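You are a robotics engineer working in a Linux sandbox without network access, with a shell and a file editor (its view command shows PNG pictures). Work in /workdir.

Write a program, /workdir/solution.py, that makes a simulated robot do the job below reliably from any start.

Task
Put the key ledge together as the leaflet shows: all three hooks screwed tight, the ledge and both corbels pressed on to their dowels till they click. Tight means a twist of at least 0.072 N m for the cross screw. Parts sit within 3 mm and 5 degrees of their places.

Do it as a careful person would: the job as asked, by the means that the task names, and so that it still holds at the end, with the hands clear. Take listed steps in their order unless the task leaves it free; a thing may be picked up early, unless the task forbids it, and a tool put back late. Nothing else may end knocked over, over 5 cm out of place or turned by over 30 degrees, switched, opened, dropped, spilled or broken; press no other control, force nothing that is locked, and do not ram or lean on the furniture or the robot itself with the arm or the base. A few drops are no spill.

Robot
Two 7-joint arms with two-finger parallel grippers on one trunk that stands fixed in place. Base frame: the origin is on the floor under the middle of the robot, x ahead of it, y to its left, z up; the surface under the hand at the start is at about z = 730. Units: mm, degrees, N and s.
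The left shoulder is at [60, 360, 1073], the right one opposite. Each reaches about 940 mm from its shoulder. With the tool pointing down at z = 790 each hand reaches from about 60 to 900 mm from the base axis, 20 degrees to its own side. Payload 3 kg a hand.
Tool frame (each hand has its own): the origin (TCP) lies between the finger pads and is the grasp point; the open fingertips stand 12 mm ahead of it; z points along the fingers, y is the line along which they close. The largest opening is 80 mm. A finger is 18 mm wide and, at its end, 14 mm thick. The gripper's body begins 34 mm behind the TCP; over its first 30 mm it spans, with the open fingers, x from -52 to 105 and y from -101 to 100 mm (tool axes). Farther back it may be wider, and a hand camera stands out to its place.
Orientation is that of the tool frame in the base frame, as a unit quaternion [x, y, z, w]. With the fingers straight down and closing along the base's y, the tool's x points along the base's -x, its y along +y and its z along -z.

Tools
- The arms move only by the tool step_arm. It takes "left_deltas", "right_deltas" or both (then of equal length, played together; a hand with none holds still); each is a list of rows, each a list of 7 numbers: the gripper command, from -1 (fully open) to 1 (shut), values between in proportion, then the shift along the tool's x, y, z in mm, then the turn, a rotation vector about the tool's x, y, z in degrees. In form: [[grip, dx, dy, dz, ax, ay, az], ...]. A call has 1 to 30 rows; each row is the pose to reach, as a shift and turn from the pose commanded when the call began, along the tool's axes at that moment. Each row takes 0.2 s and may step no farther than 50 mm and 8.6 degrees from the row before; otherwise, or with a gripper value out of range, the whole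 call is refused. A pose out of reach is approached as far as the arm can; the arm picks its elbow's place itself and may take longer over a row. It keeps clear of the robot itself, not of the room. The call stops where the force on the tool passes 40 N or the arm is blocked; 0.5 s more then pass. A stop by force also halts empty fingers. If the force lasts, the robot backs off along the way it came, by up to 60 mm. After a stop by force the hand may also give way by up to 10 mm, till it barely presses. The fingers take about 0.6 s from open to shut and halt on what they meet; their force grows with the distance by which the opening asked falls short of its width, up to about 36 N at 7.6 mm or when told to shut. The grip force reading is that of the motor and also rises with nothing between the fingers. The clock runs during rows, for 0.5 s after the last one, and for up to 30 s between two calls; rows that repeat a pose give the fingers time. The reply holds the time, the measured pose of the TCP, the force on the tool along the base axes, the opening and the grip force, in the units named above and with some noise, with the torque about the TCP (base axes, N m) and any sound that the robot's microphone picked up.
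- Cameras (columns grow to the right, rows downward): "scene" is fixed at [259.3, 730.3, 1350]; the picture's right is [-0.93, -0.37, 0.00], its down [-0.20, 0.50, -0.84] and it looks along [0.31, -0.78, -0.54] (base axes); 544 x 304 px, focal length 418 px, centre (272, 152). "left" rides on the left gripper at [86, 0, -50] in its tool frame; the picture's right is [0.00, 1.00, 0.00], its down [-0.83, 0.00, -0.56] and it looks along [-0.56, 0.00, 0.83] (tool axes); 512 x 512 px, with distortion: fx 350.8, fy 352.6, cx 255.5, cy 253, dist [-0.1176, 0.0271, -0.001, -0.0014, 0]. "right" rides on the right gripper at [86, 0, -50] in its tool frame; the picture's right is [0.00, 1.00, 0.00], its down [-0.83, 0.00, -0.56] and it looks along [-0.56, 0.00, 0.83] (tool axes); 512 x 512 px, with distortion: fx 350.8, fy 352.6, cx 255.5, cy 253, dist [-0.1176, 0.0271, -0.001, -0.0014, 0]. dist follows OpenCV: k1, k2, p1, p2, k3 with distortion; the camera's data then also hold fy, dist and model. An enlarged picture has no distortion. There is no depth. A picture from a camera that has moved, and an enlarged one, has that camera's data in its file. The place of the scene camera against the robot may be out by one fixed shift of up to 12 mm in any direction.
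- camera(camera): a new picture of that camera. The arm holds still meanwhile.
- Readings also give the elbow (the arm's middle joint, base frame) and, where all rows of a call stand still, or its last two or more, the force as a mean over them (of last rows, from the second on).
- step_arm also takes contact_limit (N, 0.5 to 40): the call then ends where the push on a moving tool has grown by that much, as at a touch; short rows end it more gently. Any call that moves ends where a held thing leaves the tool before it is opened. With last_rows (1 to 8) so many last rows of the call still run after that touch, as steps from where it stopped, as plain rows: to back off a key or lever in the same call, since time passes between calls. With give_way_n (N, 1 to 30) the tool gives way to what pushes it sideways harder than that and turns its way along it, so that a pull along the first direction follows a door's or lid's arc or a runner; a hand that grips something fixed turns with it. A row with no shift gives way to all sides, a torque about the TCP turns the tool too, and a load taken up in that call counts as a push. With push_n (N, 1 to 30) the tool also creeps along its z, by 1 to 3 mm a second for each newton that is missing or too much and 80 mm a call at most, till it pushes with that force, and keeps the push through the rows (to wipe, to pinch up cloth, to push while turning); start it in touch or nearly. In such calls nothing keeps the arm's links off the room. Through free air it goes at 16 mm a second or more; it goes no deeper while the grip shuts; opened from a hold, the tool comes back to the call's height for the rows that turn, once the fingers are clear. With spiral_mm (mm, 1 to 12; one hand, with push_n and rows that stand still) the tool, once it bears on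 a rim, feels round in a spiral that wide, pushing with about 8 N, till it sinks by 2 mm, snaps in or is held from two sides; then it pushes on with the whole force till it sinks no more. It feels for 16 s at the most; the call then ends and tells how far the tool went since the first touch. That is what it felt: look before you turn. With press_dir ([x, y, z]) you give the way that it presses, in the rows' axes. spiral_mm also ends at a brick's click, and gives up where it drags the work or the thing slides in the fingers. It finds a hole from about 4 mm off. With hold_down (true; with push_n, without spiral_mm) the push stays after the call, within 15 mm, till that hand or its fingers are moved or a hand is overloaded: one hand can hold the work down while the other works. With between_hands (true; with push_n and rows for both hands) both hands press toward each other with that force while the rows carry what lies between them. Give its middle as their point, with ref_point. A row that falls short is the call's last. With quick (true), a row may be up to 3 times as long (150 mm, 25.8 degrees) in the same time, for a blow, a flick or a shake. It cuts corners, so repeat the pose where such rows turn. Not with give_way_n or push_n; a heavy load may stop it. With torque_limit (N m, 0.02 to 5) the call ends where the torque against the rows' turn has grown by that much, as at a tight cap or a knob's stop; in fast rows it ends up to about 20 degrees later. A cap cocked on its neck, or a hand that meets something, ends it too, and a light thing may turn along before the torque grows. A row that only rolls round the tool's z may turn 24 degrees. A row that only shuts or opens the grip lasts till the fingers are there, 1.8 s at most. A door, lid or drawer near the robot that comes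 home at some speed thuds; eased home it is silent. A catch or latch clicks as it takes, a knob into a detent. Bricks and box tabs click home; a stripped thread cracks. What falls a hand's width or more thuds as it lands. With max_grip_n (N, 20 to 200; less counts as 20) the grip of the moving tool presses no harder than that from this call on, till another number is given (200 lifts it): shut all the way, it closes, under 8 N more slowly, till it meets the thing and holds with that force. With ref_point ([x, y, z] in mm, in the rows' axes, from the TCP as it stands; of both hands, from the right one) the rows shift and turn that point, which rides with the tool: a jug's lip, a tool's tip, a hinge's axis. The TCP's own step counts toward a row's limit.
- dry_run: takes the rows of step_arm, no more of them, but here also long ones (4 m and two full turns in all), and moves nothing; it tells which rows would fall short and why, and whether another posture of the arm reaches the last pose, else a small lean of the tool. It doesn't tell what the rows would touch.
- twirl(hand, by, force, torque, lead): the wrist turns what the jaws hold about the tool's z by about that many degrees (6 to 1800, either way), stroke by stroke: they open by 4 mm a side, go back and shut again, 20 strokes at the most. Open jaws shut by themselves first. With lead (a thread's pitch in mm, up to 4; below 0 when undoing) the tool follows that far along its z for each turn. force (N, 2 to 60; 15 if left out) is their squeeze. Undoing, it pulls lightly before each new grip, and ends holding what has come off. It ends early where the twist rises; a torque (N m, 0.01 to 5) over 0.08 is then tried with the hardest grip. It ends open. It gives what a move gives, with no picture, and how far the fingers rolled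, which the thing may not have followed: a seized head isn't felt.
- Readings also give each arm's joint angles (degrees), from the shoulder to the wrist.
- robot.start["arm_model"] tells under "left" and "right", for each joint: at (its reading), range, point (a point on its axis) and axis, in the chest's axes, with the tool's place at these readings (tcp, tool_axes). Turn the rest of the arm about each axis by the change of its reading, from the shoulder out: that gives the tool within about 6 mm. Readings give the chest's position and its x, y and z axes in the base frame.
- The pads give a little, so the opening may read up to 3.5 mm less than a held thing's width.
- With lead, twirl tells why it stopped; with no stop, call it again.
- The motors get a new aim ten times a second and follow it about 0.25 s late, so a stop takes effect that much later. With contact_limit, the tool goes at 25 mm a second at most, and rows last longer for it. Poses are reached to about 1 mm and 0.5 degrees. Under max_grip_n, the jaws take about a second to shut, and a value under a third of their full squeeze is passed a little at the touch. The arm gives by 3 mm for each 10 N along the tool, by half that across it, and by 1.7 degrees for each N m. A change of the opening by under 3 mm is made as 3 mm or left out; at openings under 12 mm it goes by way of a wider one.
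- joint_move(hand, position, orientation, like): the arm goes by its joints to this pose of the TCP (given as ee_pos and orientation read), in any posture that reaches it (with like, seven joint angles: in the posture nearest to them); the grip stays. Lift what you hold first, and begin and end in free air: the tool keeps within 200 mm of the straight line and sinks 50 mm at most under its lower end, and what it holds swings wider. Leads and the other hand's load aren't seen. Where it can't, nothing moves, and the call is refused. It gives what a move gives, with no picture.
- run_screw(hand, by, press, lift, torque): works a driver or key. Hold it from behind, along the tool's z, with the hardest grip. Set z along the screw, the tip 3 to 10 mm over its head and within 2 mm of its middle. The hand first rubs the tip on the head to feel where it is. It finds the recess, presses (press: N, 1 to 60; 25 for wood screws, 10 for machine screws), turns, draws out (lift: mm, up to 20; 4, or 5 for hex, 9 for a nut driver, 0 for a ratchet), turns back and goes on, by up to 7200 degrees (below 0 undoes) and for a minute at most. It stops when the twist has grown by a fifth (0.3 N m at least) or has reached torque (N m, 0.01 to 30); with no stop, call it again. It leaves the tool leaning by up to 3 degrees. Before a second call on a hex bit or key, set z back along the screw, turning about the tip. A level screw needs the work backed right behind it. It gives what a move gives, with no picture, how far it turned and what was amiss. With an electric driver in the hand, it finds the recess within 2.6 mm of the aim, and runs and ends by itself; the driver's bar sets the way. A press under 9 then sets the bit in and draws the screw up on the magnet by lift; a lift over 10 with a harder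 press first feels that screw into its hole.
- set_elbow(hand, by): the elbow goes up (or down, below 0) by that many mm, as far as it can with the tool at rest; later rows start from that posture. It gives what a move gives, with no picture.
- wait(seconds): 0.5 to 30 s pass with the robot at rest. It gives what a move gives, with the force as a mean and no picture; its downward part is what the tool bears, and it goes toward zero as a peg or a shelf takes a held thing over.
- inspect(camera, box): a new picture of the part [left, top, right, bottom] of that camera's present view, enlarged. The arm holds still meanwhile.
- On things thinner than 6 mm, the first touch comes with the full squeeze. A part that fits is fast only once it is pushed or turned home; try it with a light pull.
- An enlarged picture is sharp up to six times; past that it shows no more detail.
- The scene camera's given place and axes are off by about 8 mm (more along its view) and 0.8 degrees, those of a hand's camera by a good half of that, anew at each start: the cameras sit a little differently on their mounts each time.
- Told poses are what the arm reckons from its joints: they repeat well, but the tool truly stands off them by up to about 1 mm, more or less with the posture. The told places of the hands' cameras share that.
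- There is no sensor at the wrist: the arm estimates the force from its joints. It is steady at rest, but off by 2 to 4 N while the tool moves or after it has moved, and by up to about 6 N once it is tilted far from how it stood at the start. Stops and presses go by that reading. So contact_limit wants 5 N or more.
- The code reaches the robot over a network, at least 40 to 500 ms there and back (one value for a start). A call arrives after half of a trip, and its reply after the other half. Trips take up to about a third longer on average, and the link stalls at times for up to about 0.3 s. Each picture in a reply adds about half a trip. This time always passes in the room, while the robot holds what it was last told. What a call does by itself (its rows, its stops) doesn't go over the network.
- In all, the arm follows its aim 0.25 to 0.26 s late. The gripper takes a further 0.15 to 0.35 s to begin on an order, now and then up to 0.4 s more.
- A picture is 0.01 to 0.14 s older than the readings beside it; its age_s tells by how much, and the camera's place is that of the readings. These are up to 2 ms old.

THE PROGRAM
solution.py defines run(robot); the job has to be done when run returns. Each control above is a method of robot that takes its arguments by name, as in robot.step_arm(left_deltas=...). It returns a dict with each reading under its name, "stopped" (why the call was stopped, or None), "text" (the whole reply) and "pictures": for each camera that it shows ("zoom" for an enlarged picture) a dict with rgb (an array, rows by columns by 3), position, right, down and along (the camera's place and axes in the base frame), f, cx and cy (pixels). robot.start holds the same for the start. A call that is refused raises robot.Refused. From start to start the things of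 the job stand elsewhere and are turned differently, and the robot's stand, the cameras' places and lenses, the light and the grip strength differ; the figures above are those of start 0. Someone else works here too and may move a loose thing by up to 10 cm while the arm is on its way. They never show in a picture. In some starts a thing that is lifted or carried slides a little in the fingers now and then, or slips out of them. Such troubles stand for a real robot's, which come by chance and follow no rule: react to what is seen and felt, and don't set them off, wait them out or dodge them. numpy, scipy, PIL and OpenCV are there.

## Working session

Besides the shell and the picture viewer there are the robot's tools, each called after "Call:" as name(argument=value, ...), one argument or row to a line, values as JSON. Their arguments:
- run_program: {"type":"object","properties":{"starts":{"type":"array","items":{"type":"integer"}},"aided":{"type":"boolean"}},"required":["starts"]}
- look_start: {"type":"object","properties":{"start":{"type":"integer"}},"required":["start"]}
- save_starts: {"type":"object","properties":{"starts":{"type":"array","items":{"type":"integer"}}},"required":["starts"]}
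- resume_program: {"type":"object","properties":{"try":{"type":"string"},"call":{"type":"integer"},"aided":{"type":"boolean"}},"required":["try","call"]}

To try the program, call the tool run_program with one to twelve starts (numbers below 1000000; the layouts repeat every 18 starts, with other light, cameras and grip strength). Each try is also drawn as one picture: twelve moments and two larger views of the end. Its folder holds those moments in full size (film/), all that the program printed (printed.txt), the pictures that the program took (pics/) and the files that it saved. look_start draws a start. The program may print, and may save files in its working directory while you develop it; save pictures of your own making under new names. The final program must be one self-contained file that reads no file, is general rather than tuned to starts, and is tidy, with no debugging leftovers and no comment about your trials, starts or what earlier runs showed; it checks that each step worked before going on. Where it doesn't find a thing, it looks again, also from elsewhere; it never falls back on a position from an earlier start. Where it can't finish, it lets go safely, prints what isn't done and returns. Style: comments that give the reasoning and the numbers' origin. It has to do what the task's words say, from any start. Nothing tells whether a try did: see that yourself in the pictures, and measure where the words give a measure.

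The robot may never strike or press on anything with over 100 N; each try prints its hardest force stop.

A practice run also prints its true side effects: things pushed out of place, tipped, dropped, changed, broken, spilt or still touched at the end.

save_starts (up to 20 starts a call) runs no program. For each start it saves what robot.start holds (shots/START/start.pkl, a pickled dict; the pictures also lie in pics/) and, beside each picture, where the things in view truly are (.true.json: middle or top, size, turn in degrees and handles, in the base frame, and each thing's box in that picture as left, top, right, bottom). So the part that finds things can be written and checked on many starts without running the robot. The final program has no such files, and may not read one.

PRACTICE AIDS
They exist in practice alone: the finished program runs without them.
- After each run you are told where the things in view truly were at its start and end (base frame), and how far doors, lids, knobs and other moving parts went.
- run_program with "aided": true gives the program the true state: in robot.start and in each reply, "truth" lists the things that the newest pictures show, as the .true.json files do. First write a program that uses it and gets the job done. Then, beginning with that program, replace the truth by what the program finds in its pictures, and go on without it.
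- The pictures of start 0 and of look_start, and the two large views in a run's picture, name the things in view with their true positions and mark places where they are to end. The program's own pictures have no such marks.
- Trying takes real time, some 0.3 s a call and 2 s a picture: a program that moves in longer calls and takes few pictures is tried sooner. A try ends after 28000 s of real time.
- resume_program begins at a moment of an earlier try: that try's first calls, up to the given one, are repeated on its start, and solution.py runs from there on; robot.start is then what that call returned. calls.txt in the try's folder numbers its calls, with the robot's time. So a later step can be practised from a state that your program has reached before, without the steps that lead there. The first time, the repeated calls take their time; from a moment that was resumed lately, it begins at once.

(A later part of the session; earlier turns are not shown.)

```bash
cd /workdir && cat src/h_work.py src/e_bench.py
```

```text
# ------------------------------------------------------- moving and looking about

# Survey views of a hand: the point looked at (on the mat, y toward the hand's side), yaw, lean, distance.
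# The first four cover that side of the table, the last three show the back board from close by.
SURVEY = ((-40, 300, 0, -10, 330), (0, 300, 80, -10, 330), (-110, 120, 60, -5, 320), (-110, 120, -60, -5, 320),
          (-10, 110, -70, 0, 190), (-10, 110, 70, 0, 190), (-10, 80, 0, 15, 260))
FINE = (3, 2, 1.5, 1, 0.7, 0.5)  # search widths for enlarged pictures


class Scout:
    """Moves the hands about the bench and keeps the knowledge of it up to date."""

    def __init__(self, robot):
        readings = dict(robot.start)
        self.hands = self.left, self.right = [Hand(robot, name, readings) for name in ('left', 'right')]
        self.bench = None

    def other(self, hand):
        return self.right if hand is self.left else self.left

    # ---- moving

    def level_for(self, hand, stops):
        """The height at which the hand, with its load, clears everything on its way through the stops."""
        relief = self.bench.relief(hand.load)
        body = [PALM_POINTS, finger_points(hand.gap)]
        if hand.load:
            body.append(apply(hand.hold, hand.load.shape.skin[::7]))
        poses = np.array([hand.aim] + hand.path(stops, 10, 5))
        points = np.hstack([apply_each(poses, np.vstack(body)), hand.wrist(poses)[0][:, None] + WRIST_BALL])
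        # Things may stand where they aren't known to: an empty hand stays above the tallest,
        # a load, which shouldn't have far to fall, above the hooks.
        floor = self.bench.mat[2, 3] + (45 if hand.load else 75)
        room = np.minimum(relief.room(points, 9) - 10, points[..., 2].min(axis=1) - floor)
        return (poses[:, 2, 3] - room).max()

    def routes(self, hand, goal):
        """Ways up, over and down to the goal that the arm can go, the best first: straight, by way of
        the table's front where the leaflet is in the way, and by way of a pose in which the arm is at ease."""
        straight, front = [goal], [shifted(hand.aim, -130 * X), shifted(goal, -130 * X), goal]
        level = self.level_for(hand, straight)
        hindered = level > max(hand.aim[2, 3], goal[2, 3]) + 90 and self.level_for(hand, front) < level - 30
        for stops in [front] * int(hindered) + [straight, [hand.ease, goal]]:
            height = level if stops is straight else self.level_for(hand, stops)
            route = [shifted(stop, Z * max(height - stop[2, 3], 0)) for stop in [hand.aim] + stops] + [goal]
            if height < 1150 and hand.can_reach(*route):
                yield route

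    def travel(self, hand, goal):
        route = next(self.routes(hand, goal), None)
        if route is None and np.linalg.norm((hand.aim - hand.ease)[:3, 3]) > 5:
            # By its joints the arm goes a wide way, so the hand first rises, and draws in as a stretched arm must.
            DEBUG('UNWIND', hand.name, hand.read('joint angles'), hand.aim[:3, 3], goal[:3, 3])
            high = shifted(hand.aim, Z * max(hand.ease[2, 3] - hand.aim[2, 3], 0) + 40 * unit((hand.ease - hand.aim)[:3, 3]))
            hand.play(hand.path([high], 30))
            if hand.pose[2, 3] > hand.ease[2, 3] - 40:
                hand.unwind(hand.ease)
                route = next(self.routes(hand, goal), None)
        if route is None:
            raise Trouble(f'the {hand.name} hand has no free way')
        hand.move(*route, step=30 if hand.load else ROW_MM, settle=3)

    def park(self, hand):
        """On the hand's own side, out of the other's way and clear of the wall."""
        place = frame((450, max(hand.side * 440, self.bench.mat[1, 3] - 430), 1000), DOWN)
        if np.linalg.norm((hand.aim - place)[:3, 3]) > 30:
            self.travel(hand, place)

    def make_way(self, hand):
        self.park(self.other(hand))

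    def back_off(self, hand, height=60):
        hand.move(shifted(hand.aim, height * way_out(hand.aim)), step=20, settle=3)

    def go_and_look(self, hand, target, distance, yaw, lean):
        """Brings the camera before a point; tells whether it could."""
        self.make_way(hand)
        for tool in hand.viewpoints(target, distance, yaw, lean)[:12]:
            if self.bench.relief(hand.load).room(apply(tool, PALM_POINTS), 9) > 25 and hand.can_reach(tool):
                self.travel(hand, tool)
                return True
        return False

    def free_hand(self, point):
        return min(self.hands, key=lambda hand: np.linalg.norm(point - hand.shoulder) + 400 * bool(hand.load))

    # ---- the first look

    def first_look(self):
        """Finds the back board from high above."""
        for x, y in ((470, 0), (540, -120), (540, 120)):
            for hand in sorted(self.hands, key=lambda hand: -hand.side * y):
                hand.move(frame((x, y + hand.side * 190, 1090), DOWN), settle=3)
            views = [hand.picture() for hand in self.hands]
            board = find_board(views, TABLE)
            if board is not None:
                return board, views
        raise Trouble("the back board isn't in sight")

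    def tour(self, hand, stops):
        return [hand.picture() for x, y, yaw, lean, distance in stops
                if self.go_and_look(hand, apply(self.bench.mat, (x, hand.side * y, 15)), distance, yaw, lean)]

    def calibrate(self, hand, views):
        """Finds how the camera truly sits on the hand, together with the back board's pose: the views
        agree on the board only with the right mount, and the finger pads tie the camera to the TCP."""
        hand.open(24)
        pads = [hand.zoom(apply(hand.pose, box_corners((-9, 9), (-24, 24), (-6, 12))), 2)]
        hand.open(70)
        pads += [hand.zoom(apply(hand.pose, box_corners((-9, 9), (35 * side, 49 * side), (-6, 12))), 4)
                 for side in (1, -1)]
        for close_ups, slack, reaches in (([], [5, 5, 8, 1, 1, 1, 5, 5, 2, 1], [10, 10, 8, 6, 4, 3, 2, 1, 1]),
                                          (pads, [3, 3, 3, 0.5, 0.5, 0.5, 3, 3, 3, 1], [2, 2, 1.5, 1, 0.7, 0.5, 0.3])):
            board = lambda x, start=self.bench.board: shifted(start @ frame(R=rot(Z, x[9])), x[6:9])
            mount = lambda x, start=hand.mount: start @ nudge(x)
            sights = [(view, BOARD, lambda x, tool=view.tool: (board(x), tool @ mount(x)), view.fingers)
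                      for view in views]
            sights += [(view, PADS[side], lambda x, at=side * view.gap / 2: (frame(at * Y), mount(x)), ())
                       for view in close_ups for side in (1, -1)]
            x, tally = fit(sights, slack, reaches)
            self.bench.board, hand.mount = board(x), mount(x)
        shares = tally[:len(views), 0] / np.maximum(tally[:len(views), 1], 1)
        DEBUG('calibrated', hand.name, self.bench.board[:3, 3], hand.mount[:3, 3], shares)
        if len(views) < 5 or np.sort(shares)[1] < 0.55:
            hand.mount = hand.told_mount
            raise Trouble(f"the {hand.name} camera's views of the back board disagree")
        for view in views:
            view.mount = hand.mount

    def survey(self):
        """Finds the mat and everything on it, and calibrates both hand cameras on the way."""
        board, first = self.first_look()
        bench = self.bench = Bench(board, board)
        bench.leaflet = board @ frame((170, 0, -MAT_HEIGHT))
        self.right.arm.wall = board[1, 3] - SIDE_WALL
        views, wide = [], list(first)
        for hand, overview in zip(self.hands[::-1], first[::-1]):
            seen = self.tour(hand, SURVEY)
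            self.calibrate(hand, seen)
            overview.mount = hand.mount
            views, wide = views + seen, wide + seen[:4]
        bench.mat = refine(views, MAT, bench.board, [3, 3, 1, 0.01, 0.01, 0.3], [5, 3, 2, 1.5], bench.flat()[1:]).pose
        mat = bench.mat
        # The ledge and the screwdriver are kept between chocks.
        ledge = refine(views, LEDGE, mat @ frame((120, 0, 0)), [2, 8, 1, 0.1, 1, 0.5], [8, 5, 3, 2, 1.5], bench.flat())
        driver = search(wide[2:6], DRIVER, [mat @ frame((-4, -290, 12), resting(DRIVERS.rests[0], yaw + flip))
                                            for yaw in range(-9, 10, 3) for flip in (0, 180)], grid(30, 3), 3.5)
        driver = refine(wide[2:6], DRIVER, driver, [3, 3, 2, 1, 1, 2], [4, 3, 2, 1.5], bench.flat())
        leaflet = search(wide, LEAFLET, [mat @ frame((185, 0, -MAT_HEIGHT), rot(Z, yaw)) for yaw in range(-6, 7, 2)],
                         grid(20, 4, [X])[:, None].repeat(71, 1).reshape(-1, 3) + np.tile(grid(140, 4, [Y]), (11, 1)),
                         5, [(LEDGE, ledge.pose)])
        bench.leaflet = refine(wide, LEAFLET, leaflet, [4, 4, 0.5, 0.1, 0.1, 1], [6, 4, 3, 2], [(LEDGE, ledge.pose)]).pose
        bench.parts = [Part(kind, match.pose, match.share < 0.5) for kind, match in ((LEDGES, ledge), (DRIVERS, driver))]
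        bench.parts += [Part(kind) for kind in [HOOKS] * 3 + [SCREWS] * 3 + [CORBELS] * 2]
        self.seek(views)

    # ---- finding things again

    def close_ups(self, spot, kind):
        hand = self.free_hand(spot)
        around = spot + box_corners(*[(-8 - kind.shape.size / 2, 8 + kind.shape.size / 2)] * 3)
        return [hand.zoom(around, 2) for yaw in (-50, 50)
                if self.go_and_look(hand, spot, 170 + kind.shape.size / 2, yaw, 10)]

    def seek(self, views, near=None):
        """Looks for the lost parts in the views: near a point, or else about the mat and then all over the table."""
        bench = self.bench
        ledge = bench.parts[0]
        if ledge.lost and views:
            match = find_ledge(views, bench.board, bench.solids(), ledge.pose)
            DEBUG('ledge', apply(match.pose, LEDGE.middle), match.pose[2, :3], heading(match.pose[:, 1]), match.share, match.length)
            if match.share > 0.7 and match.length > 500:
                ledge.pose, ledge.lost = match.pose, False
        table = np.mgrid[-360:260:3, -470:480:3, 0:1].reshape(3, -1).T
        by_mat = np.all(np.abs(table[:, :2]) < np.divide(MAT_SIZE, 2) + 75, axis=1)
        table = apply(bench.mat, table)
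        for area in (table[by_mat], table) if near is None else [table[np.linalg.norm((table - near)[:, :2], axis=1) < 220]]:
            wanted = [part.kind for part in bench.parts[1:] if part.lost]
            if not (wanted and views and len(area)):
                return
            # A screw may lie on the plate of a mounted hook, so only its curl hides things.
            hooks = [part for part in bench.parts if part.kind is HOOKS and part.seat is not None]
            flat = bench.flat() + [(HOOK, bench.place_of(hook)) for hook in hooks]
            tall = (bench.tall(*hooks, *(hand.load for hand in self.hands)) + [(LEAFLET, bench.leaflet)]
                    + [(CURL, bench.place_of(hook)) for hook in hooks])
            for kind, pose in find_parts(views, wanted, area, bench.ground(), flat, tall, self.close_ups):
                part = next(part for part in bench.parts if part.lost and part.kind is kind)
                part.pose, part.lost = pose, False
                DEBUG('found', kind.name, apply(pose, kind.shape.middle), pose[2, :3])

    def review(self, views, near=None):
        """Holds what is known against new views: what isn't where it was counts as lost, and is looked for."""
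        bench = self.bench
        with suppress(Trouble):  # a fallen part may hide it
            self.locate_board(views)
        for part in bench.parts:
            if not part.lost and part.seat is None and all(hand.load is not part for hand in self.hands):
                match = refine(views, part.shape, part.pose, [1.5] * 6, [2, 1.5, 1], bench.solids(part))
                DEBUG('review', part.kind.name, part.pose[:3, 3], match.share, match.length)
                part.lost = match.share < 0.45 and match.length > 3 * part.shape.size
        self.seek(views, near)

    def look_round(self, part):
        """Looks from three sides at the place where a part was last; at both its ends if it is the ledge."""
        middle = np.r_[apply(part.pose, part.shape.middle)[:2], self.bench.mat[2, 3] + 15]
        points = [middle]
        if part.kind is LEDGES and part.seat is None:
            points, part.lost = [middle + end * part.pose[:3, 1] for end in (-150, 150)], True
        self.review([hand.picture() for point in points for hand in [self.free_hand(point)]
                     for yaw, lean in ((-65, -5), (0, -15), (65, -5)) if self.go_and_look(hand, point, 290, yaw, lean)], middle)

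    def look_everywhere(self, turn):
        """The survey's wide views, with more toward the table's front, from other sides with each turn."""
        stops = [(x, y, yaw + 25 * (turn % 3 - 1), lean, distance) for x, y, yaw, lean, distance in
                 SURVEY[:4] + ((-220, 300, -45, -15, 330), (-220, 100, 45, -15, 330), (40, 90, 0, -15, 300))]
        self.review([view for hand in self.hands if not hand.load for view in self.tour(hand, stops)])

    def locate_board(self, views, near=None):
        """Fits the back board anew, best about the point near: it lies loose, and the arm's error differs from place to place."""
        bench = self.bench
        others = bench.tall(*(hand.load for hand in self.hands)) + [
            (hand.load.shape, hand.pose @ hand.hold) for hand in self.hands if hand.load]
        about = None if near is None else frame(near)
        match = refine(views, BOARD, bench.board, [2, 2, 1, 0.1, 0.1, 0.4], FINE[:-1], others, about)
        if match.length > 300 and match.share < 0.55:
            poses = [bench.board @ frame(R=rot(Z, yaw)) for yaw in np.arange(-30, 31, 2)]
            board = search(views, BOARD, poses, grid(110, 5), 7, others)
            match = refine(views, BOARD, board, [5, 5, 1, 0.1, 0.1, 2], (8, 6, 4) + FINE[:-1], others)
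            if match.share < 0.55:
                raise Trouble("the back board isn't where it was")
        DEBUG('board', match.pose[:3, 3] - bench.board[:3, 3], heading(match.pose[:, 0]), match.share, match.length)
        bench.board = match.pose

    def sight(self, hand, part, pose, slack):
        """The fit of a part that is expected at a pose, in a new enlarged picture."""
        view = hand.zoom(apply(pose, part.shape.corners), 12)
        others = self.bench.solids(part, hand.load)
        match = refine([view], part.shape, pose, slack, FINE, others)
        if match.share < 0.75:
            turns = [frame(pose[:3, 3], rot(Z, yaw) @ pose[:3, :3]) for yaw in np.arange(-3, 4) * 250 / part.shape.size]
            found = search([view], part.shape, turns, grid(10, 1), 1.5, others)
            match = max(match, refine([view], part.shape, found, slack, FINE, others), key=worth)
        DEBUG('sight', part.kind.name, match.pose[:3, 3] - pose[:3, 3], turn_vector(match.pose @ inv(pose)), match.share, view=view, show=[(part.shape, match.pose)])
        return match


# ---------------------------------------------------------------------- bench

class Relief:
    """The height of the highest solid over each square millimetre of the table."""

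    CORNER, SIZE = np.array([200, -750]), np.array([1000, 1500])

    def __init__(self, table, flat, holes, tall):
        self.grown = {0: np.full(self.SIZE, table, np.float32)}
        self.pile(flat)
        for floor in holes:
            cv2.circle(self.grown[0], self.cells(floor)[::-1].tolist(), 5, float(floor[2]), -1)
        self.pile(tall)

    def pile(self, solids):
        heights = self.grown[0]
        for shape, pose in solids:
            for corners, planes in zip(shape.pieces, shape.planes):
                cells = self.cells(apply(pose, corners))
                (i0, j0), (i1, j1) = cells.min(axis=0), cells.max(axis=0) + 1
                x, y = np.mgrid[i0:i1, j0:j1] + self.CORNER[:, None, None]
                top, bottom = np.full(x.shape, np.inf), np.full(x.shape, -np.inf)
                for normal, offset in zip(planes[:, :3] @ pose[:3, :3].T, planes[:, 3]):
                    level = ((normal @ pose[:3, 3] - offset - x * normal[0] - y * normal[1])
                             / np.copysign(max(abs(normal[2]), 1e-6), normal[2]))
                    top, bottom = ((top, np.maximum(bottom, level)) if np.signbit(normal[2])
                                   else (np.minimum(top, level), bottom))
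                heights[i0:i1, j0:j1] = np.maximum(heights[i0:i1, j0:j1], np.where(top >= bottom, top, 0))

    def cells(self, points):
        return np.clip(np.rint(points[..., :2] - self.CORNER), 0, self.SIZE - 1).astype(int)

    def height(self, points, beside=0):
        """Of the highest solid within that many mm beside each point."""
        if beside not in self.grown:
            self.grown[beside] = cv2.dilate(self.grown[0], disc(beside))
        cells = self.cells(points)
        return self.grown[beside][cells[..., 0], cells[..., 1]]

    def room(self, points, beside=0):
        """How far a set of points could sink."""
        return (points[..., 2] - self.height(points, beside)).min(axis=-1)

    def settle(self, shape, pose):
        return shifted(pose, -Z * self.room(apply(pose, shape.skin)))

    def lay(self, shape, spot, R):
        """The pose in which a shape, turned by R, rests with its middle over a spot."""
        return self.settle(shape, frame(spot - R @ shape.middle, R))


class Part:
    """A thing that the robot can move. It lies at a pose, rides in a hand or sits on the back board."""

    def __init__(self, kind, pose=None, lost=True):
        self.kind, self.shape = kind, kind.shape
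        self.pose = pose    # where it was last seen
        self.lost = lost
        self.seat = None    # its pose on the back board


class Bench:
    """What is known of the things on the table."""

    def __init__(self, mat, board):
        self.mat, self.board = mat, board
        self.leaflet = None
        self.parts = []
        self.reliefs = {}

    def place_of(self, part):
        return part.pose if part.seat is None else self.board @ part.seat

    def flat(self):
        return [(MAT, self.mat), (BOARD, self.board)]

    def tall(self, *without):
        return [(part.shape, self.place_of(part)) for part in self.parts if not part.lost and part not in without]

    def solids(self, *without):
        return self.flat() + self.tall(*without) + [(LEAFLET, self.leaflet)]

    def relief_of(self, tall):
        key = np.round([pose for _, pose in self.flat() + tall], 3).tobytes()
        if key not in self.reliefs:
            holes = np.vstack([apply(self.mat, STRIP_HOLES), apply(self.board, SCREW_HOLES)])
            self.reliefs = {key: Relief(self.mat[2, 3] - MAT_HEIGHT, self.flat(), holes, tall)}
        return self.reliefs[key]

    def ground(self):
        return self.relief_of([])

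    def relief(self, *without):
        return self.relief_of(self.tall(*without) + [(LEAFLET, self.leaflet), (WALLS, self.mat)])

    def free_spots(self, part):
        """Up to three level places in front of the back board with room for the part and the fingers."""
        relief = self.relief(part)
        radius = part.shape.size / 2 + 4
        around = grid(radius + 40, 4)
        distance = np.linalg.norm(around, axis=1)
        spots = apply(self.mat, [(x, y, 0) for x in (-105, -120, -215, -290) for y in range(-225, 226, 15)])
        heights = relief.height(spots[:, None] + around, 1) - relief.height(spots)[:, None]
        level = np.abs(heights[:, distance < (radius if part.kind is not SCREWS else 6)]).max(axis=1) < 1
        level &= relief.height(spots) < self.mat[2, 3] + 10
        room = np.where(heights > 1, distance, radius + 40).min(axis=1) + 2 * (relief.height(spots) - self.mat[2, 3])
        chosen = []
        for n in np.argsort(0.1 * np.abs(spots[:, 1]) - room):
            if level[n] and len(chosen) < 3 and all(np.linalg.norm(spots[n] - other) > 70 for other in chosen):
                chosen.append(spots[n])
        return chosen
```

```bash
cd /workdir && cat src/d_hand.py dev/rec.py dev/j1.py dev/x2.py
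```

```text
# ---------------------------------------------------------------------- hands

DOWN = np.diag([-1.0, 1, -1])  # fingers straight down, closing along the base's y
ROW_MM, ROW_DEGREES, CALL_ROWS = 45, 8, 30
ARM_LENGTH = 719                    # shoulder to wrist, from the arm's model
ROLL_MIDDLE, ROLL_RANGE = -45, 164  # of the last joint, from the arm's model


class Trouble(Exception):
    """A step didn't go as planned."""


class Slip(Trouble):
    """A load has fallen out of the hand."""


def upright(yaw, lean=0):
    """The tool pointing down, turned about the vertical; a lean above 0 swings its camera up."""
    return rot(Z, yaw) @ rot(Y, lean) @ DOWN


def lean_of(tools):
    return np.degrees(np.arccos(np.clip(-tools[..., 2, 2], -1, 1)))


def attitude(R):
    """A tool orientation as a swing (rotation vector) away from straight down, after a yaw."""
    swing = unit(np.cross(-Z, R[:3, 2])) * angle(-Z, R[:3, 2])
    return swing, heading(-nudge(np.r_[0, 0, 0, -swing])[:3, :3] @ R[:3, 0])


def told_camera(picture):
    axes = np.array([picture['right'], picture['down'], picture['along']], float).T
    return frame(picture['position'], Rotation.from_matrix(axes).as_matrix())


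def line(start, goal, step_mm, step_degrees, long_way=False):
    """Tool poses on a straight line to goal; the yaw goes the short or the long way round."""
    (swing0, yaw0), (swing1, yaw1) = attitude(start), attitude(goal)
    shift, tilt, turn = goal[:3, 3] - start[:3, 3], swing1 - swing0, wrap(yaw1 - yaw0)
    turn -= long_way * np.copysign(360, turn)
    n = np.ceil(max(np.linalg.norm(shift) / step_mm, (np.linalg.norm(tilt) + abs(turn)) / step_degrees, 1))
    return [nudge(np.r_[start[:3, 3] + t * shift, swing0 + t * tilt]) @ frame(R=upright(yaw0 + t * turn))
            for t in np.arange(1, n + 1) / n]


class Arm:
    """Foretells an arm's joint angles. The robot follows a path with the least motion of
    its joints, and so its elbow drifts sideways unless it is raised now and then."""

    def __init__(self, model, chest):
        self.at, self.range = np.array(model['at']), np.array(model['range'], float)
        self.points, self.axes = np.add(model['point'], chest), unit(model['axis'])
        self.tool = frame(np.add(model['tcp'], chest), Rotation.from_matrix(np.transpose(model['tool_axes'])).as_matrix())
        self.range[3, 0] = 27  # with its offset elbow the arm is straight at this reading
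        self.wall = -530       # the y of the wall on the robot's right; near, till it is known

    def forward(self, joints):
        """The tool's pose, how it moves with each joint (in metres and radians), and the elbow."""
        poses = [frame()]
        for point, axis, turn in zip(self.points, self.axes, np.radians(joints - self.at)):
            R = cv2.Rodrigues(axis * turn)[0]
            poses.append(poses[-1] @ frame(point - R @ point, R))
        tool, poses = poses[-1] @ self.tool, np.array(poses[1:])
        axes = np.einsum('nij,nj->ni', poses[:, :3, :3], self.axes)
        points = np.einsum('nij,nj->ni', poses[:, :3, :3], self.points) + poses[:, :3, 3]
        return tool, np.hstack([np.cross(axes, tool[:3, 3] - points) / 1000, axes]).T, points[3]

    def follow(self, joints, goal):
        for _ in range(8):
            tool, jacobian, _ = self.forward(joints)
            miss = np.r_[(goal - tool)[:3, 3] / 1000, cv2.Rodrigues(goal[:3, :3] @ tool[:3, :3].T)[0].ravel()]
            step = np.degrees(jacobian.T @ np.linalg.solve(jacobian @ jacobian.T + 1e-4 * np.eye(6), miss))
            joints = joints + step / max(np.abs(step).max() / 15, 1)  # a stretched arm would overshoot
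            if np.abs(step).max() < 2:
                break
        return joints

    def raised(self, joints):
        """With the elbow up and the tool at rest. Like set_elbow, it ends a few mm short of the top."""
        tool, jacobian, elbow = self.forward(joints)
        for _ in range(25):
            idle = 8 * np.linalg.svd(jacobian)[2][-1]
            turned = self.follow(max(joints + idle, joints - idle, key=lambda joints: self.forward(joints)[2][2]), tool)
            _, jacobian, higher = self.forward(turned)
            if higher[2] < elbow[2] + 1.2:
                break
            joints, elbow = turned, higher
        return joints

    def margins(self, joints, goal, most_swivel):
        """What is to spare, in degrees or about their worth: for each joint, for the upper arm's
        swivel, between the elbow (105 mm thick from its middle) and the wall, and in the reach."""
        tool, _, elbow = self.forward(joints)
        return np.r_[np.minimum(joints - self.range[:, 0], self.range[:, 1] - joints) - 6, most_swivel - abs(joints[2]),
                     (elbow[1] - self.wall - 140) / 4, 8 - np.linalg.norm((goal - tool)[:3, 3])]

    def elbow_stops(self, joints, poses, just_raised=False, leeway=0):
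        """The rows before which the elbow has to be raised, or None if the arm can't go through the poses.
        Near the top the elbow can't be brought back from a side, so it may have to be raised at the outset."""
        for (most_swivel, give), at_once in product([(50, 0), (95, 0)] + [(110, leeway)] * bool(leeway), (0, 1)):
            now = self.margins(joints, self.forward(joints)[0], most_swivel)
            least = np.minimum(now, np.clip(now - 3, -5, 0)) - give  # a tight posture can always be left
            track, stops = [self.raised(joints) if at_once else joints], [0] * (at_once or just_raised)
            while len(track) <= len(poses):
                row = len(track) - 1
                after = self.follow(track[row], poses[row])
                if np.all(self.margins(after, poses[row], most_swivel) >= least):
                    track.append(after)
                elif len(stops) < 4 + give and row not in stops:
                    stops.append(max([row - 2, 0] + [stop + 1 for stop in stops]))
                    track[stops[-1]:] = [self.raised(track[stops[-1]])]
                else:
                    break
            else:
                return stops[just_raised:]
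        return None


class Hand:
    """One arm with its gripper and camera."""

    def __init__(self, robot, name, readings):
        self.robot, self.name, self.readings = robot, name, readings
        self.side = 1 if name == 'left' else -1
        self.arm = Arm(robot.start['arm_model'][name], robot.start['chest position'])
        self.shoulder = self.arm.points[0]
        self.ease = frame((540, 250 * self.side, 950), DOWN)  # where the arm is at ease
        self.aim = self.pose  # the pose last commanded
        self.grip = -1.0
        self.load, self.hold, self.leg = None, None, None  # the part held, its pose in the tool frame, its plan
        self.clicks = 0       # heard during this hand's calls
        self.told_mount = inv(self.pose) @ told_camera(robot.start['pictures'][name])
        self.mount = self.told_mount.copy()
        self.lens = self.view_of(robot.start['pictures'][name])

    def read(self, what):
        return np.array(self.readings[f'{self.name}_{what}'], float)

    @property
    def pose(self):
        return frame(self.read('ee_pos'), Rotation.from_quat(self.read('orientation')).as_matrix())

    @property
    def gap(self):
        return float(self.read('finger_gap'))

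    @property
    def holding(self):
        """The pads give, so the opening may read up to 3.5 mm less than the pinch's width."""
        return self.load is not None and self.grip > 0 and -4.5 < self.gap - self.leg.width < 3.5

    @property
    def body(self):
        return fingers_at(self.pose, self.gap) + [(PALM, self.pose)]

    def call(self, control, **arguments):
        try:
            reply = getattr(self.robot, control)(**arguments)
        except self.robot.Refused as refusal:
            raise Trouble(f'{control} was refused ({refusal})') from refusal
        self.readings.update(reply)
        self.clicks += any(sound in (reply.get('heard') or '') for sound in ('snap', 'click'))
        return reply

    # ---- planning

    def wrist(self, tools):
        """For tool poses: the wrist's middle, its distance from the shoulder, and about what the last
        three joints read. The wrist is 207 mm behind the TCP and 88 mm beside the tool's axis, on
        the side of the elbow, which the arm keeps some 290 mm above the line to the shoulder."""
        axes = tools[..., :3, :3]
        back = tools[..., :3, 3] - 207 * axes[..., 2]
        direct = np.einsum('...ij,...i->...j', axes, self.shoulder - back)
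        elbow = unit(0.65 * direct + 290 * axes[..., 2, :])
        middle = back + 88 * np.einsum('...ij,...j->...i', axes, unit(elbow * (1, 1, 0)))
        stretch = np.hypot(np.hypot(direct[..., 0], direct[..., 1]) - 88, direct[..., 2])
        sideways = np.cross(elbow, direct)
        twist = np.degrees(np.arctan2(sideways[..., 2], np.cross(sideways, elbow)[..., 2]))
        return middle, stretch, twist, np.degrees(np.arccos(-elbow[..., 2])), wrap(self.side * heading(elbow) - ROLL_MIDDLE)

    def strain(self, tools):
        """How awkward tool poses are for the arm; infinite where it can't take them."""
        _, stretch, twist, bend, roll = self.wrist(tools)
        lean = lean_of(tools)
        over = lambda value, easy, most: np.where(value > most, np.inf, np.maximum(value - easy, 0) / (most - easy))
        return ((lean / 30) ** 2 + over(lean, 60, 75) + over(stretch, 685, ARM_LENGTH - 6) + over(-stretch, -260, -215)
                + 2 * over(np.abs(twist), 50, 82) + 2 * over(bend, 85, 110) + over(-bend, -25, -10)
                + 2 * over(np.abs(roll), 115, ROLL_RANGE - 14))

    def path(self, goals, step_mm=ROW_MM, step_degrees=ROW_DEGREES):
        """Poses on straight lines through the goals; the yaw goes the way round that the last joint can."""
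        poses, joints = [self.aim], self.read('joint angles')
        for goal in goals:
            for long_way in (False, True):
                after = self.arm.raised(reduce(self.arm.follow, line(poses[-1], goal, 60, 15, long_way), joints))
                if abs(after[6] - ROLL_MIDDLE) < 180 or turn_between(poses[-1], goal) < 15:
                    break
            poses, joints = poses + line(poses[-1], goal, step_mm, step_degrees, long_way) + [goal], after
        return poses[1:]

    def can_reach(self, *goals):
        """Whether the arm can go from where it is through these poses."""
        return self.arm.elbow_stops(self.read('joint angles'), self.path(goals, 60, 15)) is not None

    # ---- moving

    def play(self, poses, **options):
        """Plays the poses as rows; ends at the first call that stops or falls short, and gives the reason."""
        for i in range(0, len(poses), CALL_ROWS):
            batch = poses[i:i + CALL_ROWS]
            steps = [inv(self.aim) @ pose for pose in batch]
            rows = [[self.grip] + step[:3, 3].tolist() + turn_vector(step).tolist() for step in steps]
            reply = self.call('step_arm', **{self.name + '_deltas': rows}, **options)
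            stop = reply['stopped'] or ('out of reach' if 'out of reach' in reply['text'] else '')
            self.aim = self.pose if stop or 'push_n' in options else batch[-1]
            if 'left the tool' in stop:
                raise Slip(f'the {self.name} hand has lost its load')
            if stop:
                return stop
        return ''

    def rebase(self):
        """In free air the arm stands within 1 mm and 0.5 degrees of its aim; if it
        doesn't, the aim was changed by a stop or a push and is taken from the readings."""
        if (np.linalg.norm(self.aim[:3, 3] - self.pose[:3, 3]) > 1.0
                or turn_between(self.aim, self.pose) > 0.5):
            self.aim = self.pose

    def move(self, *goals, step=ROW_MM, turn=ROW_DEGREES, settle=2):
        """Goes through the goals in free air. Repeated last rows let the arm come to rest."""
        poses = self.path(goals, step, turn)
        for raised in range(10):
            stops = self.arm.elbow_stops(self.read('joint angles'), poses, raised > 0, leeway=4)
            if stops is None:
                break
            piece, poses = (poses[:stops[0]], poses[stops[0]:]) if stops else (poses, [])
            stop = self.play(piece + piece[-1:] * (settle - 1))
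            if stop:
                raise Trouble(f"the {self.name} arm didn't get there ({stop})")
            if not poses:
                return self.rebase()
            DEBUG('elbow', self.name, stops, self.read('joint angles'))
            self.raise_elbow()
            DEBUG('   now', self.read('joint angles'))
        raise Trouble(f"the {self.name} arm can't go that way")

    def raise_elbow(self):
        self.call('set_elbow', hand=self.name, by=400)
        self.rebase()

    def unwind(self, goal):
        """Goes by the joints to an upright pose, in the posture that has the elbow on top."""
        turn = -self.side * heading(goal[:3, 3] - self.shoulder)  # the left arm's readings are mirrored
        like = self.arm.follow(np.array([turn, 0, 0, 135, 0, 45, turn]), goal)
        self.call('joint_move', hand=self.name, position=goal[:3, 3].tolist(),
                  orientation=Rotation.from_matrix(goal[:3, :3]).as_quat().tolist(), like=like.tolist())
        self.aim = self.pose

    def trim(self, goal, within=0.35, tries=6):
        """The joints stick and then jump by up to a millimetre; small corrections
        are repeated till the hand happens to stand over its goal."""
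        for _ in range(tries):
            miss = (goal[:3, 3] - self.pose[:3, 3]) * (1, 1, 0)
            if np.linalg.norm(miss) < within:
                break
            self.play([shifted(self.aim, 0.7 * miss)] * 3)

    def touch(self, way, limit, step=2):
        """Goes along a vector (base frame) till it meets something; tells whether it did."""
        n = int(np.ceil(np.linalg.norm(way) / step))
        poses = [shifted(self.aim, way * k / n) for k in range(1, n + 1)]
        return bool(self.play(poses, contact_limit=limit))

    def open(self, gap=80):
        grip = float(np.clip(1 - gap / 40, -1, 1))
        if grip != self.grip:
            self.grip = grip
            self.play([self.aim] * 2)

    def shut(self):
        self.grip = 1.0
        self.play([self.aim] * 5)
        return self.gap

    # ---- looking

    def view_of(self, picture):
        # The camera's axes are told to four places and the tool's to three.
        R = told_camera(picture)[:3, :3] @ self.told_mount[:3, :3].T
        return View(picture, frame(self.read('ee_pos'), R), self.mount, self.gap)

    def picture(self):
        return self.view_of(self.call('camera', camera=self.name)['pictures'][self.name])

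    def zoom(self, points, margin=8):
        """An enlarged picture of the points (base frame), with a margin in mm."""
        local = apply(inv(self.pose @ self.mount), points)
        pixels = self.lens.pixels(local)
        low, high = pixels.min(axis=0), pixels.max(axis=0)
        half = (high - low).max() / 2 + margin * self.lens.focal[0] / max(local[:, 2].mean(), 20)
        half = np.clip(half, self.lens.size.min() / 12, self.lens.size.min() / 2)  # sharp up to six times
        middle = np.clip((low + high) / 2, half, self.lens.size - half)
        box = [int(round(v)) for v in np.r_[middle - half, middle + half]]
        return self.view_of(self.call('inspect', camera=self.name, box=box)['pictures']['zoom'])

    def viewpoints(self, target, distance, yaw, lean):
        """Tool poses that have the camera look at target from that distance, the best first.
        The yaw wished for counts from the way that the arm points, positive to its inner side."""
        ahead = heading(target - self.shoulder)
        offers = []
        for turn, tip in product(range(-90, 91, 15), (-15, 0, 15, 30)):
            R = upright(ahead + self.side * (turn - yaw), lean + tip)
            camera = frame(R=R) @ self.mount
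            tool = frame(target - distance * camera[:3, 2] - camera[:3, 3], R)
            offers.append((self.strain(tool) + (turn / 25) ** 2 + (tip / 15) ** 2, tool))
        return [tool for cost, tool in sorted(offers, key=lambda offer: offer[0]) if cost < np.inf]


# ---- dev only
import pickle, time, traceback, os
np.set_printoptions(suppress=True, precision=2, linewidth=170)
LOG = []
REPLAY = None  # (tape file, calls)
LIMIT, CPU_LIMIT = 600, 400  # seconds of real and of processor time for a test
T0 = time.time()
def log(*a):
    with open('log.txt', 'a') as f: f.write(f'{time.time()-T0:5.0f} ' + ' '.join(str(x) for x in a) + '\n')
class TimeUp(BaseException): pass
def time_up(*a): raise TimeUp()
def pack(r):
    return {**r, 'pictures': {k: {**p, 'rgb': cv2.imencode('.png', p['rgb'])[1]} for k, p in (r.get('pictures') or {}).items()}}
def unpack(r):
    return {**r, 'pictures': {k: {**p, 'rgb': p['rgb'] if p['rgb'].ndim == 3 else cv2.imdecode(p['rgb'], 1)} for k, p in (r.get('pictures') or {}).items()}}
def vpack(v):
    d = dict(v.__dict__); d.pop('tones'); d['rgb'] = cv2.imencode('.png', v.rgb)[1]; return d
class Recorder:
    def __init__(s, robot):
        s.robot, s.start, s.Refused, s.tape, s.old = robot, robot.start, robot.Refused, [], []
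        if REPLAY:
            s.start, old = pickle.load(open(REPLAY[0], 'rb')); s.old = old[:REPLAY[1]]
        s.truth = s.start.get('truth'); s.t = 0
    def __getattr__(s, name):
        def f(**kw):
            n = len(s.tape)
            if n < len(s.old) and s.old[n][0] != name:
                if name in ('step_arm', 'dry_run'):
                    log('replay: extra', name, n); return dict([r for m, k, r in s.tape if m == name and not isinstance(r, str)][-1])
                while n < len(s.old) and s.old[n][0] in ('step_arm', 'dry_run'): log('replay: skipped', n + 1); s.tape.append(s.old[n]); n += 1
            if n < len(s.old):
                if s.old[n][0] != name: raise RuntimeError(f'replay differs at {n+1}: {s.old[n][0]} vs {name}')
                r = s.old[n][2]
                if isinstance(r, str): s.tape.append(s.old[n]); raise s.Refused(r)
                if n + 1 == len(s.old): log('---- live from here')
            else:
                try: r = getattr(s.robot, name)(**kw)
                except s.robot.Refused as e:
                    s.tape.append((name, kw, str(e))); log('REFUSED', name, e); raise
            s.tape.append((name, kw, r if n < len(s.old) else pack(r)))
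            if r.get('truth'): s.truth = r['truth']
            s.t = r.get('time') or s.t
            extra = [l for l in r['text'].split('\n') if not l.startswith(('time:', 'left_', 'right_', 'chest ', 'truth', 'taken')) and 'joints allow' not in l and 'every row is in reach' not in l and 'cy of its own' not in l]
            extra = [l for l in extra if l]
            if extra and name not in ('camera', 'inspect'): log(f'  [{len(s.tape)} {name} t={r.get("time")}]', ' | '.join(extra)[:500].replace("; the commanded pose now lies on the row's line, as far along as the tool got", ''))
            return unpack(r)
        return f
def dump(name, view, items, others=()):
    im = np.ascontiguousarray(view.rgb[:, :, ::-1]).copy()
    for shape, pose in items:
        p, t = view.visible(shape, pose, view.fingers + list(others))
        if len(p):
            for u in view.project(apply(pose, p)):
                cv2.circle(im, (int(round(u[0] * 16)), int(round(u[1] * 16))), 12, (0, 255, 0), -1, cv2.LINE_AA, 4)
    dump.n = getattr(dump, 'n', 0) + 1
    cv2.imwrite(f'd{dump.n:03d}_{name}.jpg', im)
def recorded(main):
    def run(robot):
        import signal, threading
        guard = threading.Timer(LIMIT + 200, os._exit, [3]); guard.daemon = True; guard.start()
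        try:
            signal.signal(signal.SIGALRM, time_up); signal.signal(signal.SIGPROF, time_up)
            signal.setitimer(signal.ITIMER_REAL, LIMIT); signal.setitimer(signal.ITIMER_PROF, CPU_LIMIT)
        except ValueError: log('no signals')
        rec = Recorder(robot)
        try: main(rec)
        except (Exception, TimeUp): log(traceback.format_exc()); print(traceback.format_exc()[-200:])
        signal.setitimer(signal.ITIMER_REAL, 0); signal.setitimer(signal.ITIMER_PROF, 0); guard.cancel()
        log('end; robot time', rec.t, 'cpu', round(time.process_time()))
        pickle.dump((rec.start, rec.tape), open('tape.pkl', 'wb'))
    return run
START=int(os.getcwd().split('start')[-1].split('_')[0]) if 'start' in os.getcwd() else -1
REC=[None]
def fmt(x):
    if isinstance(x,(float,np.floating)): return f'{x:.2f}'
    if isinstance(x,tuple): return ' '.join(map(fmt,x))
    return str(x)
def DEBUG(*a,view=None,show=(),trouble=None):
    if view is not None: dump(str(a[0]).replace(' ','_'),view,show)
    log(f't{REC[0].t:.0f}',*map(fmt,a),f'#{dump.n}' if view is not None else '')
    if trouble is not None and not isinstance(trouble,Trouble): log('BUG',traceback.format_exc())
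    if a[0] in ('DONE','TROUBLE'): true('hook','screw','corbel','ledge','screwdriver','board')
def true(*names):
    if REC[0].truth: log('   TRUE',' '.join(f"{t['name'].split()[-1][:6]}{tuple(round(c) for c in t['centre'])}y{t['yaw']:.0f}t{t['tilt']:.0f}".replace(' ','') for t in REC[0].truth if t['name'].split()[-1] in names and t['name']!='work board'))
SEEKS=[]; plain_seek=Scout.seek
def seek(self,views,near=None):
    b=self.bench
    if any(p.lost for p in b.parts) and (SEEKS or near is not None or REC[0].t>200):
        SEEKS.append(dict(t=REC[0].t,views=[vpack(v) for v in views],near=near,mat=b.mat,board=b.board,leaflet=b.leaflet,truth=REC[0].truth,parts=[(p.kind.name,p.pose,p.lost,p.seat) for p in b.parts]))
        pickle.dump(SEEKS,open('seeks.pkl','wb'))
    return plain_seek(self,views,near)
Scout.seek=seek
plain_run=run
LIMIT,CPU_LIMIT=3600,900
def main(robot):
    REC[0]=robot; plain_run(robot)
run=recorded(main)
```

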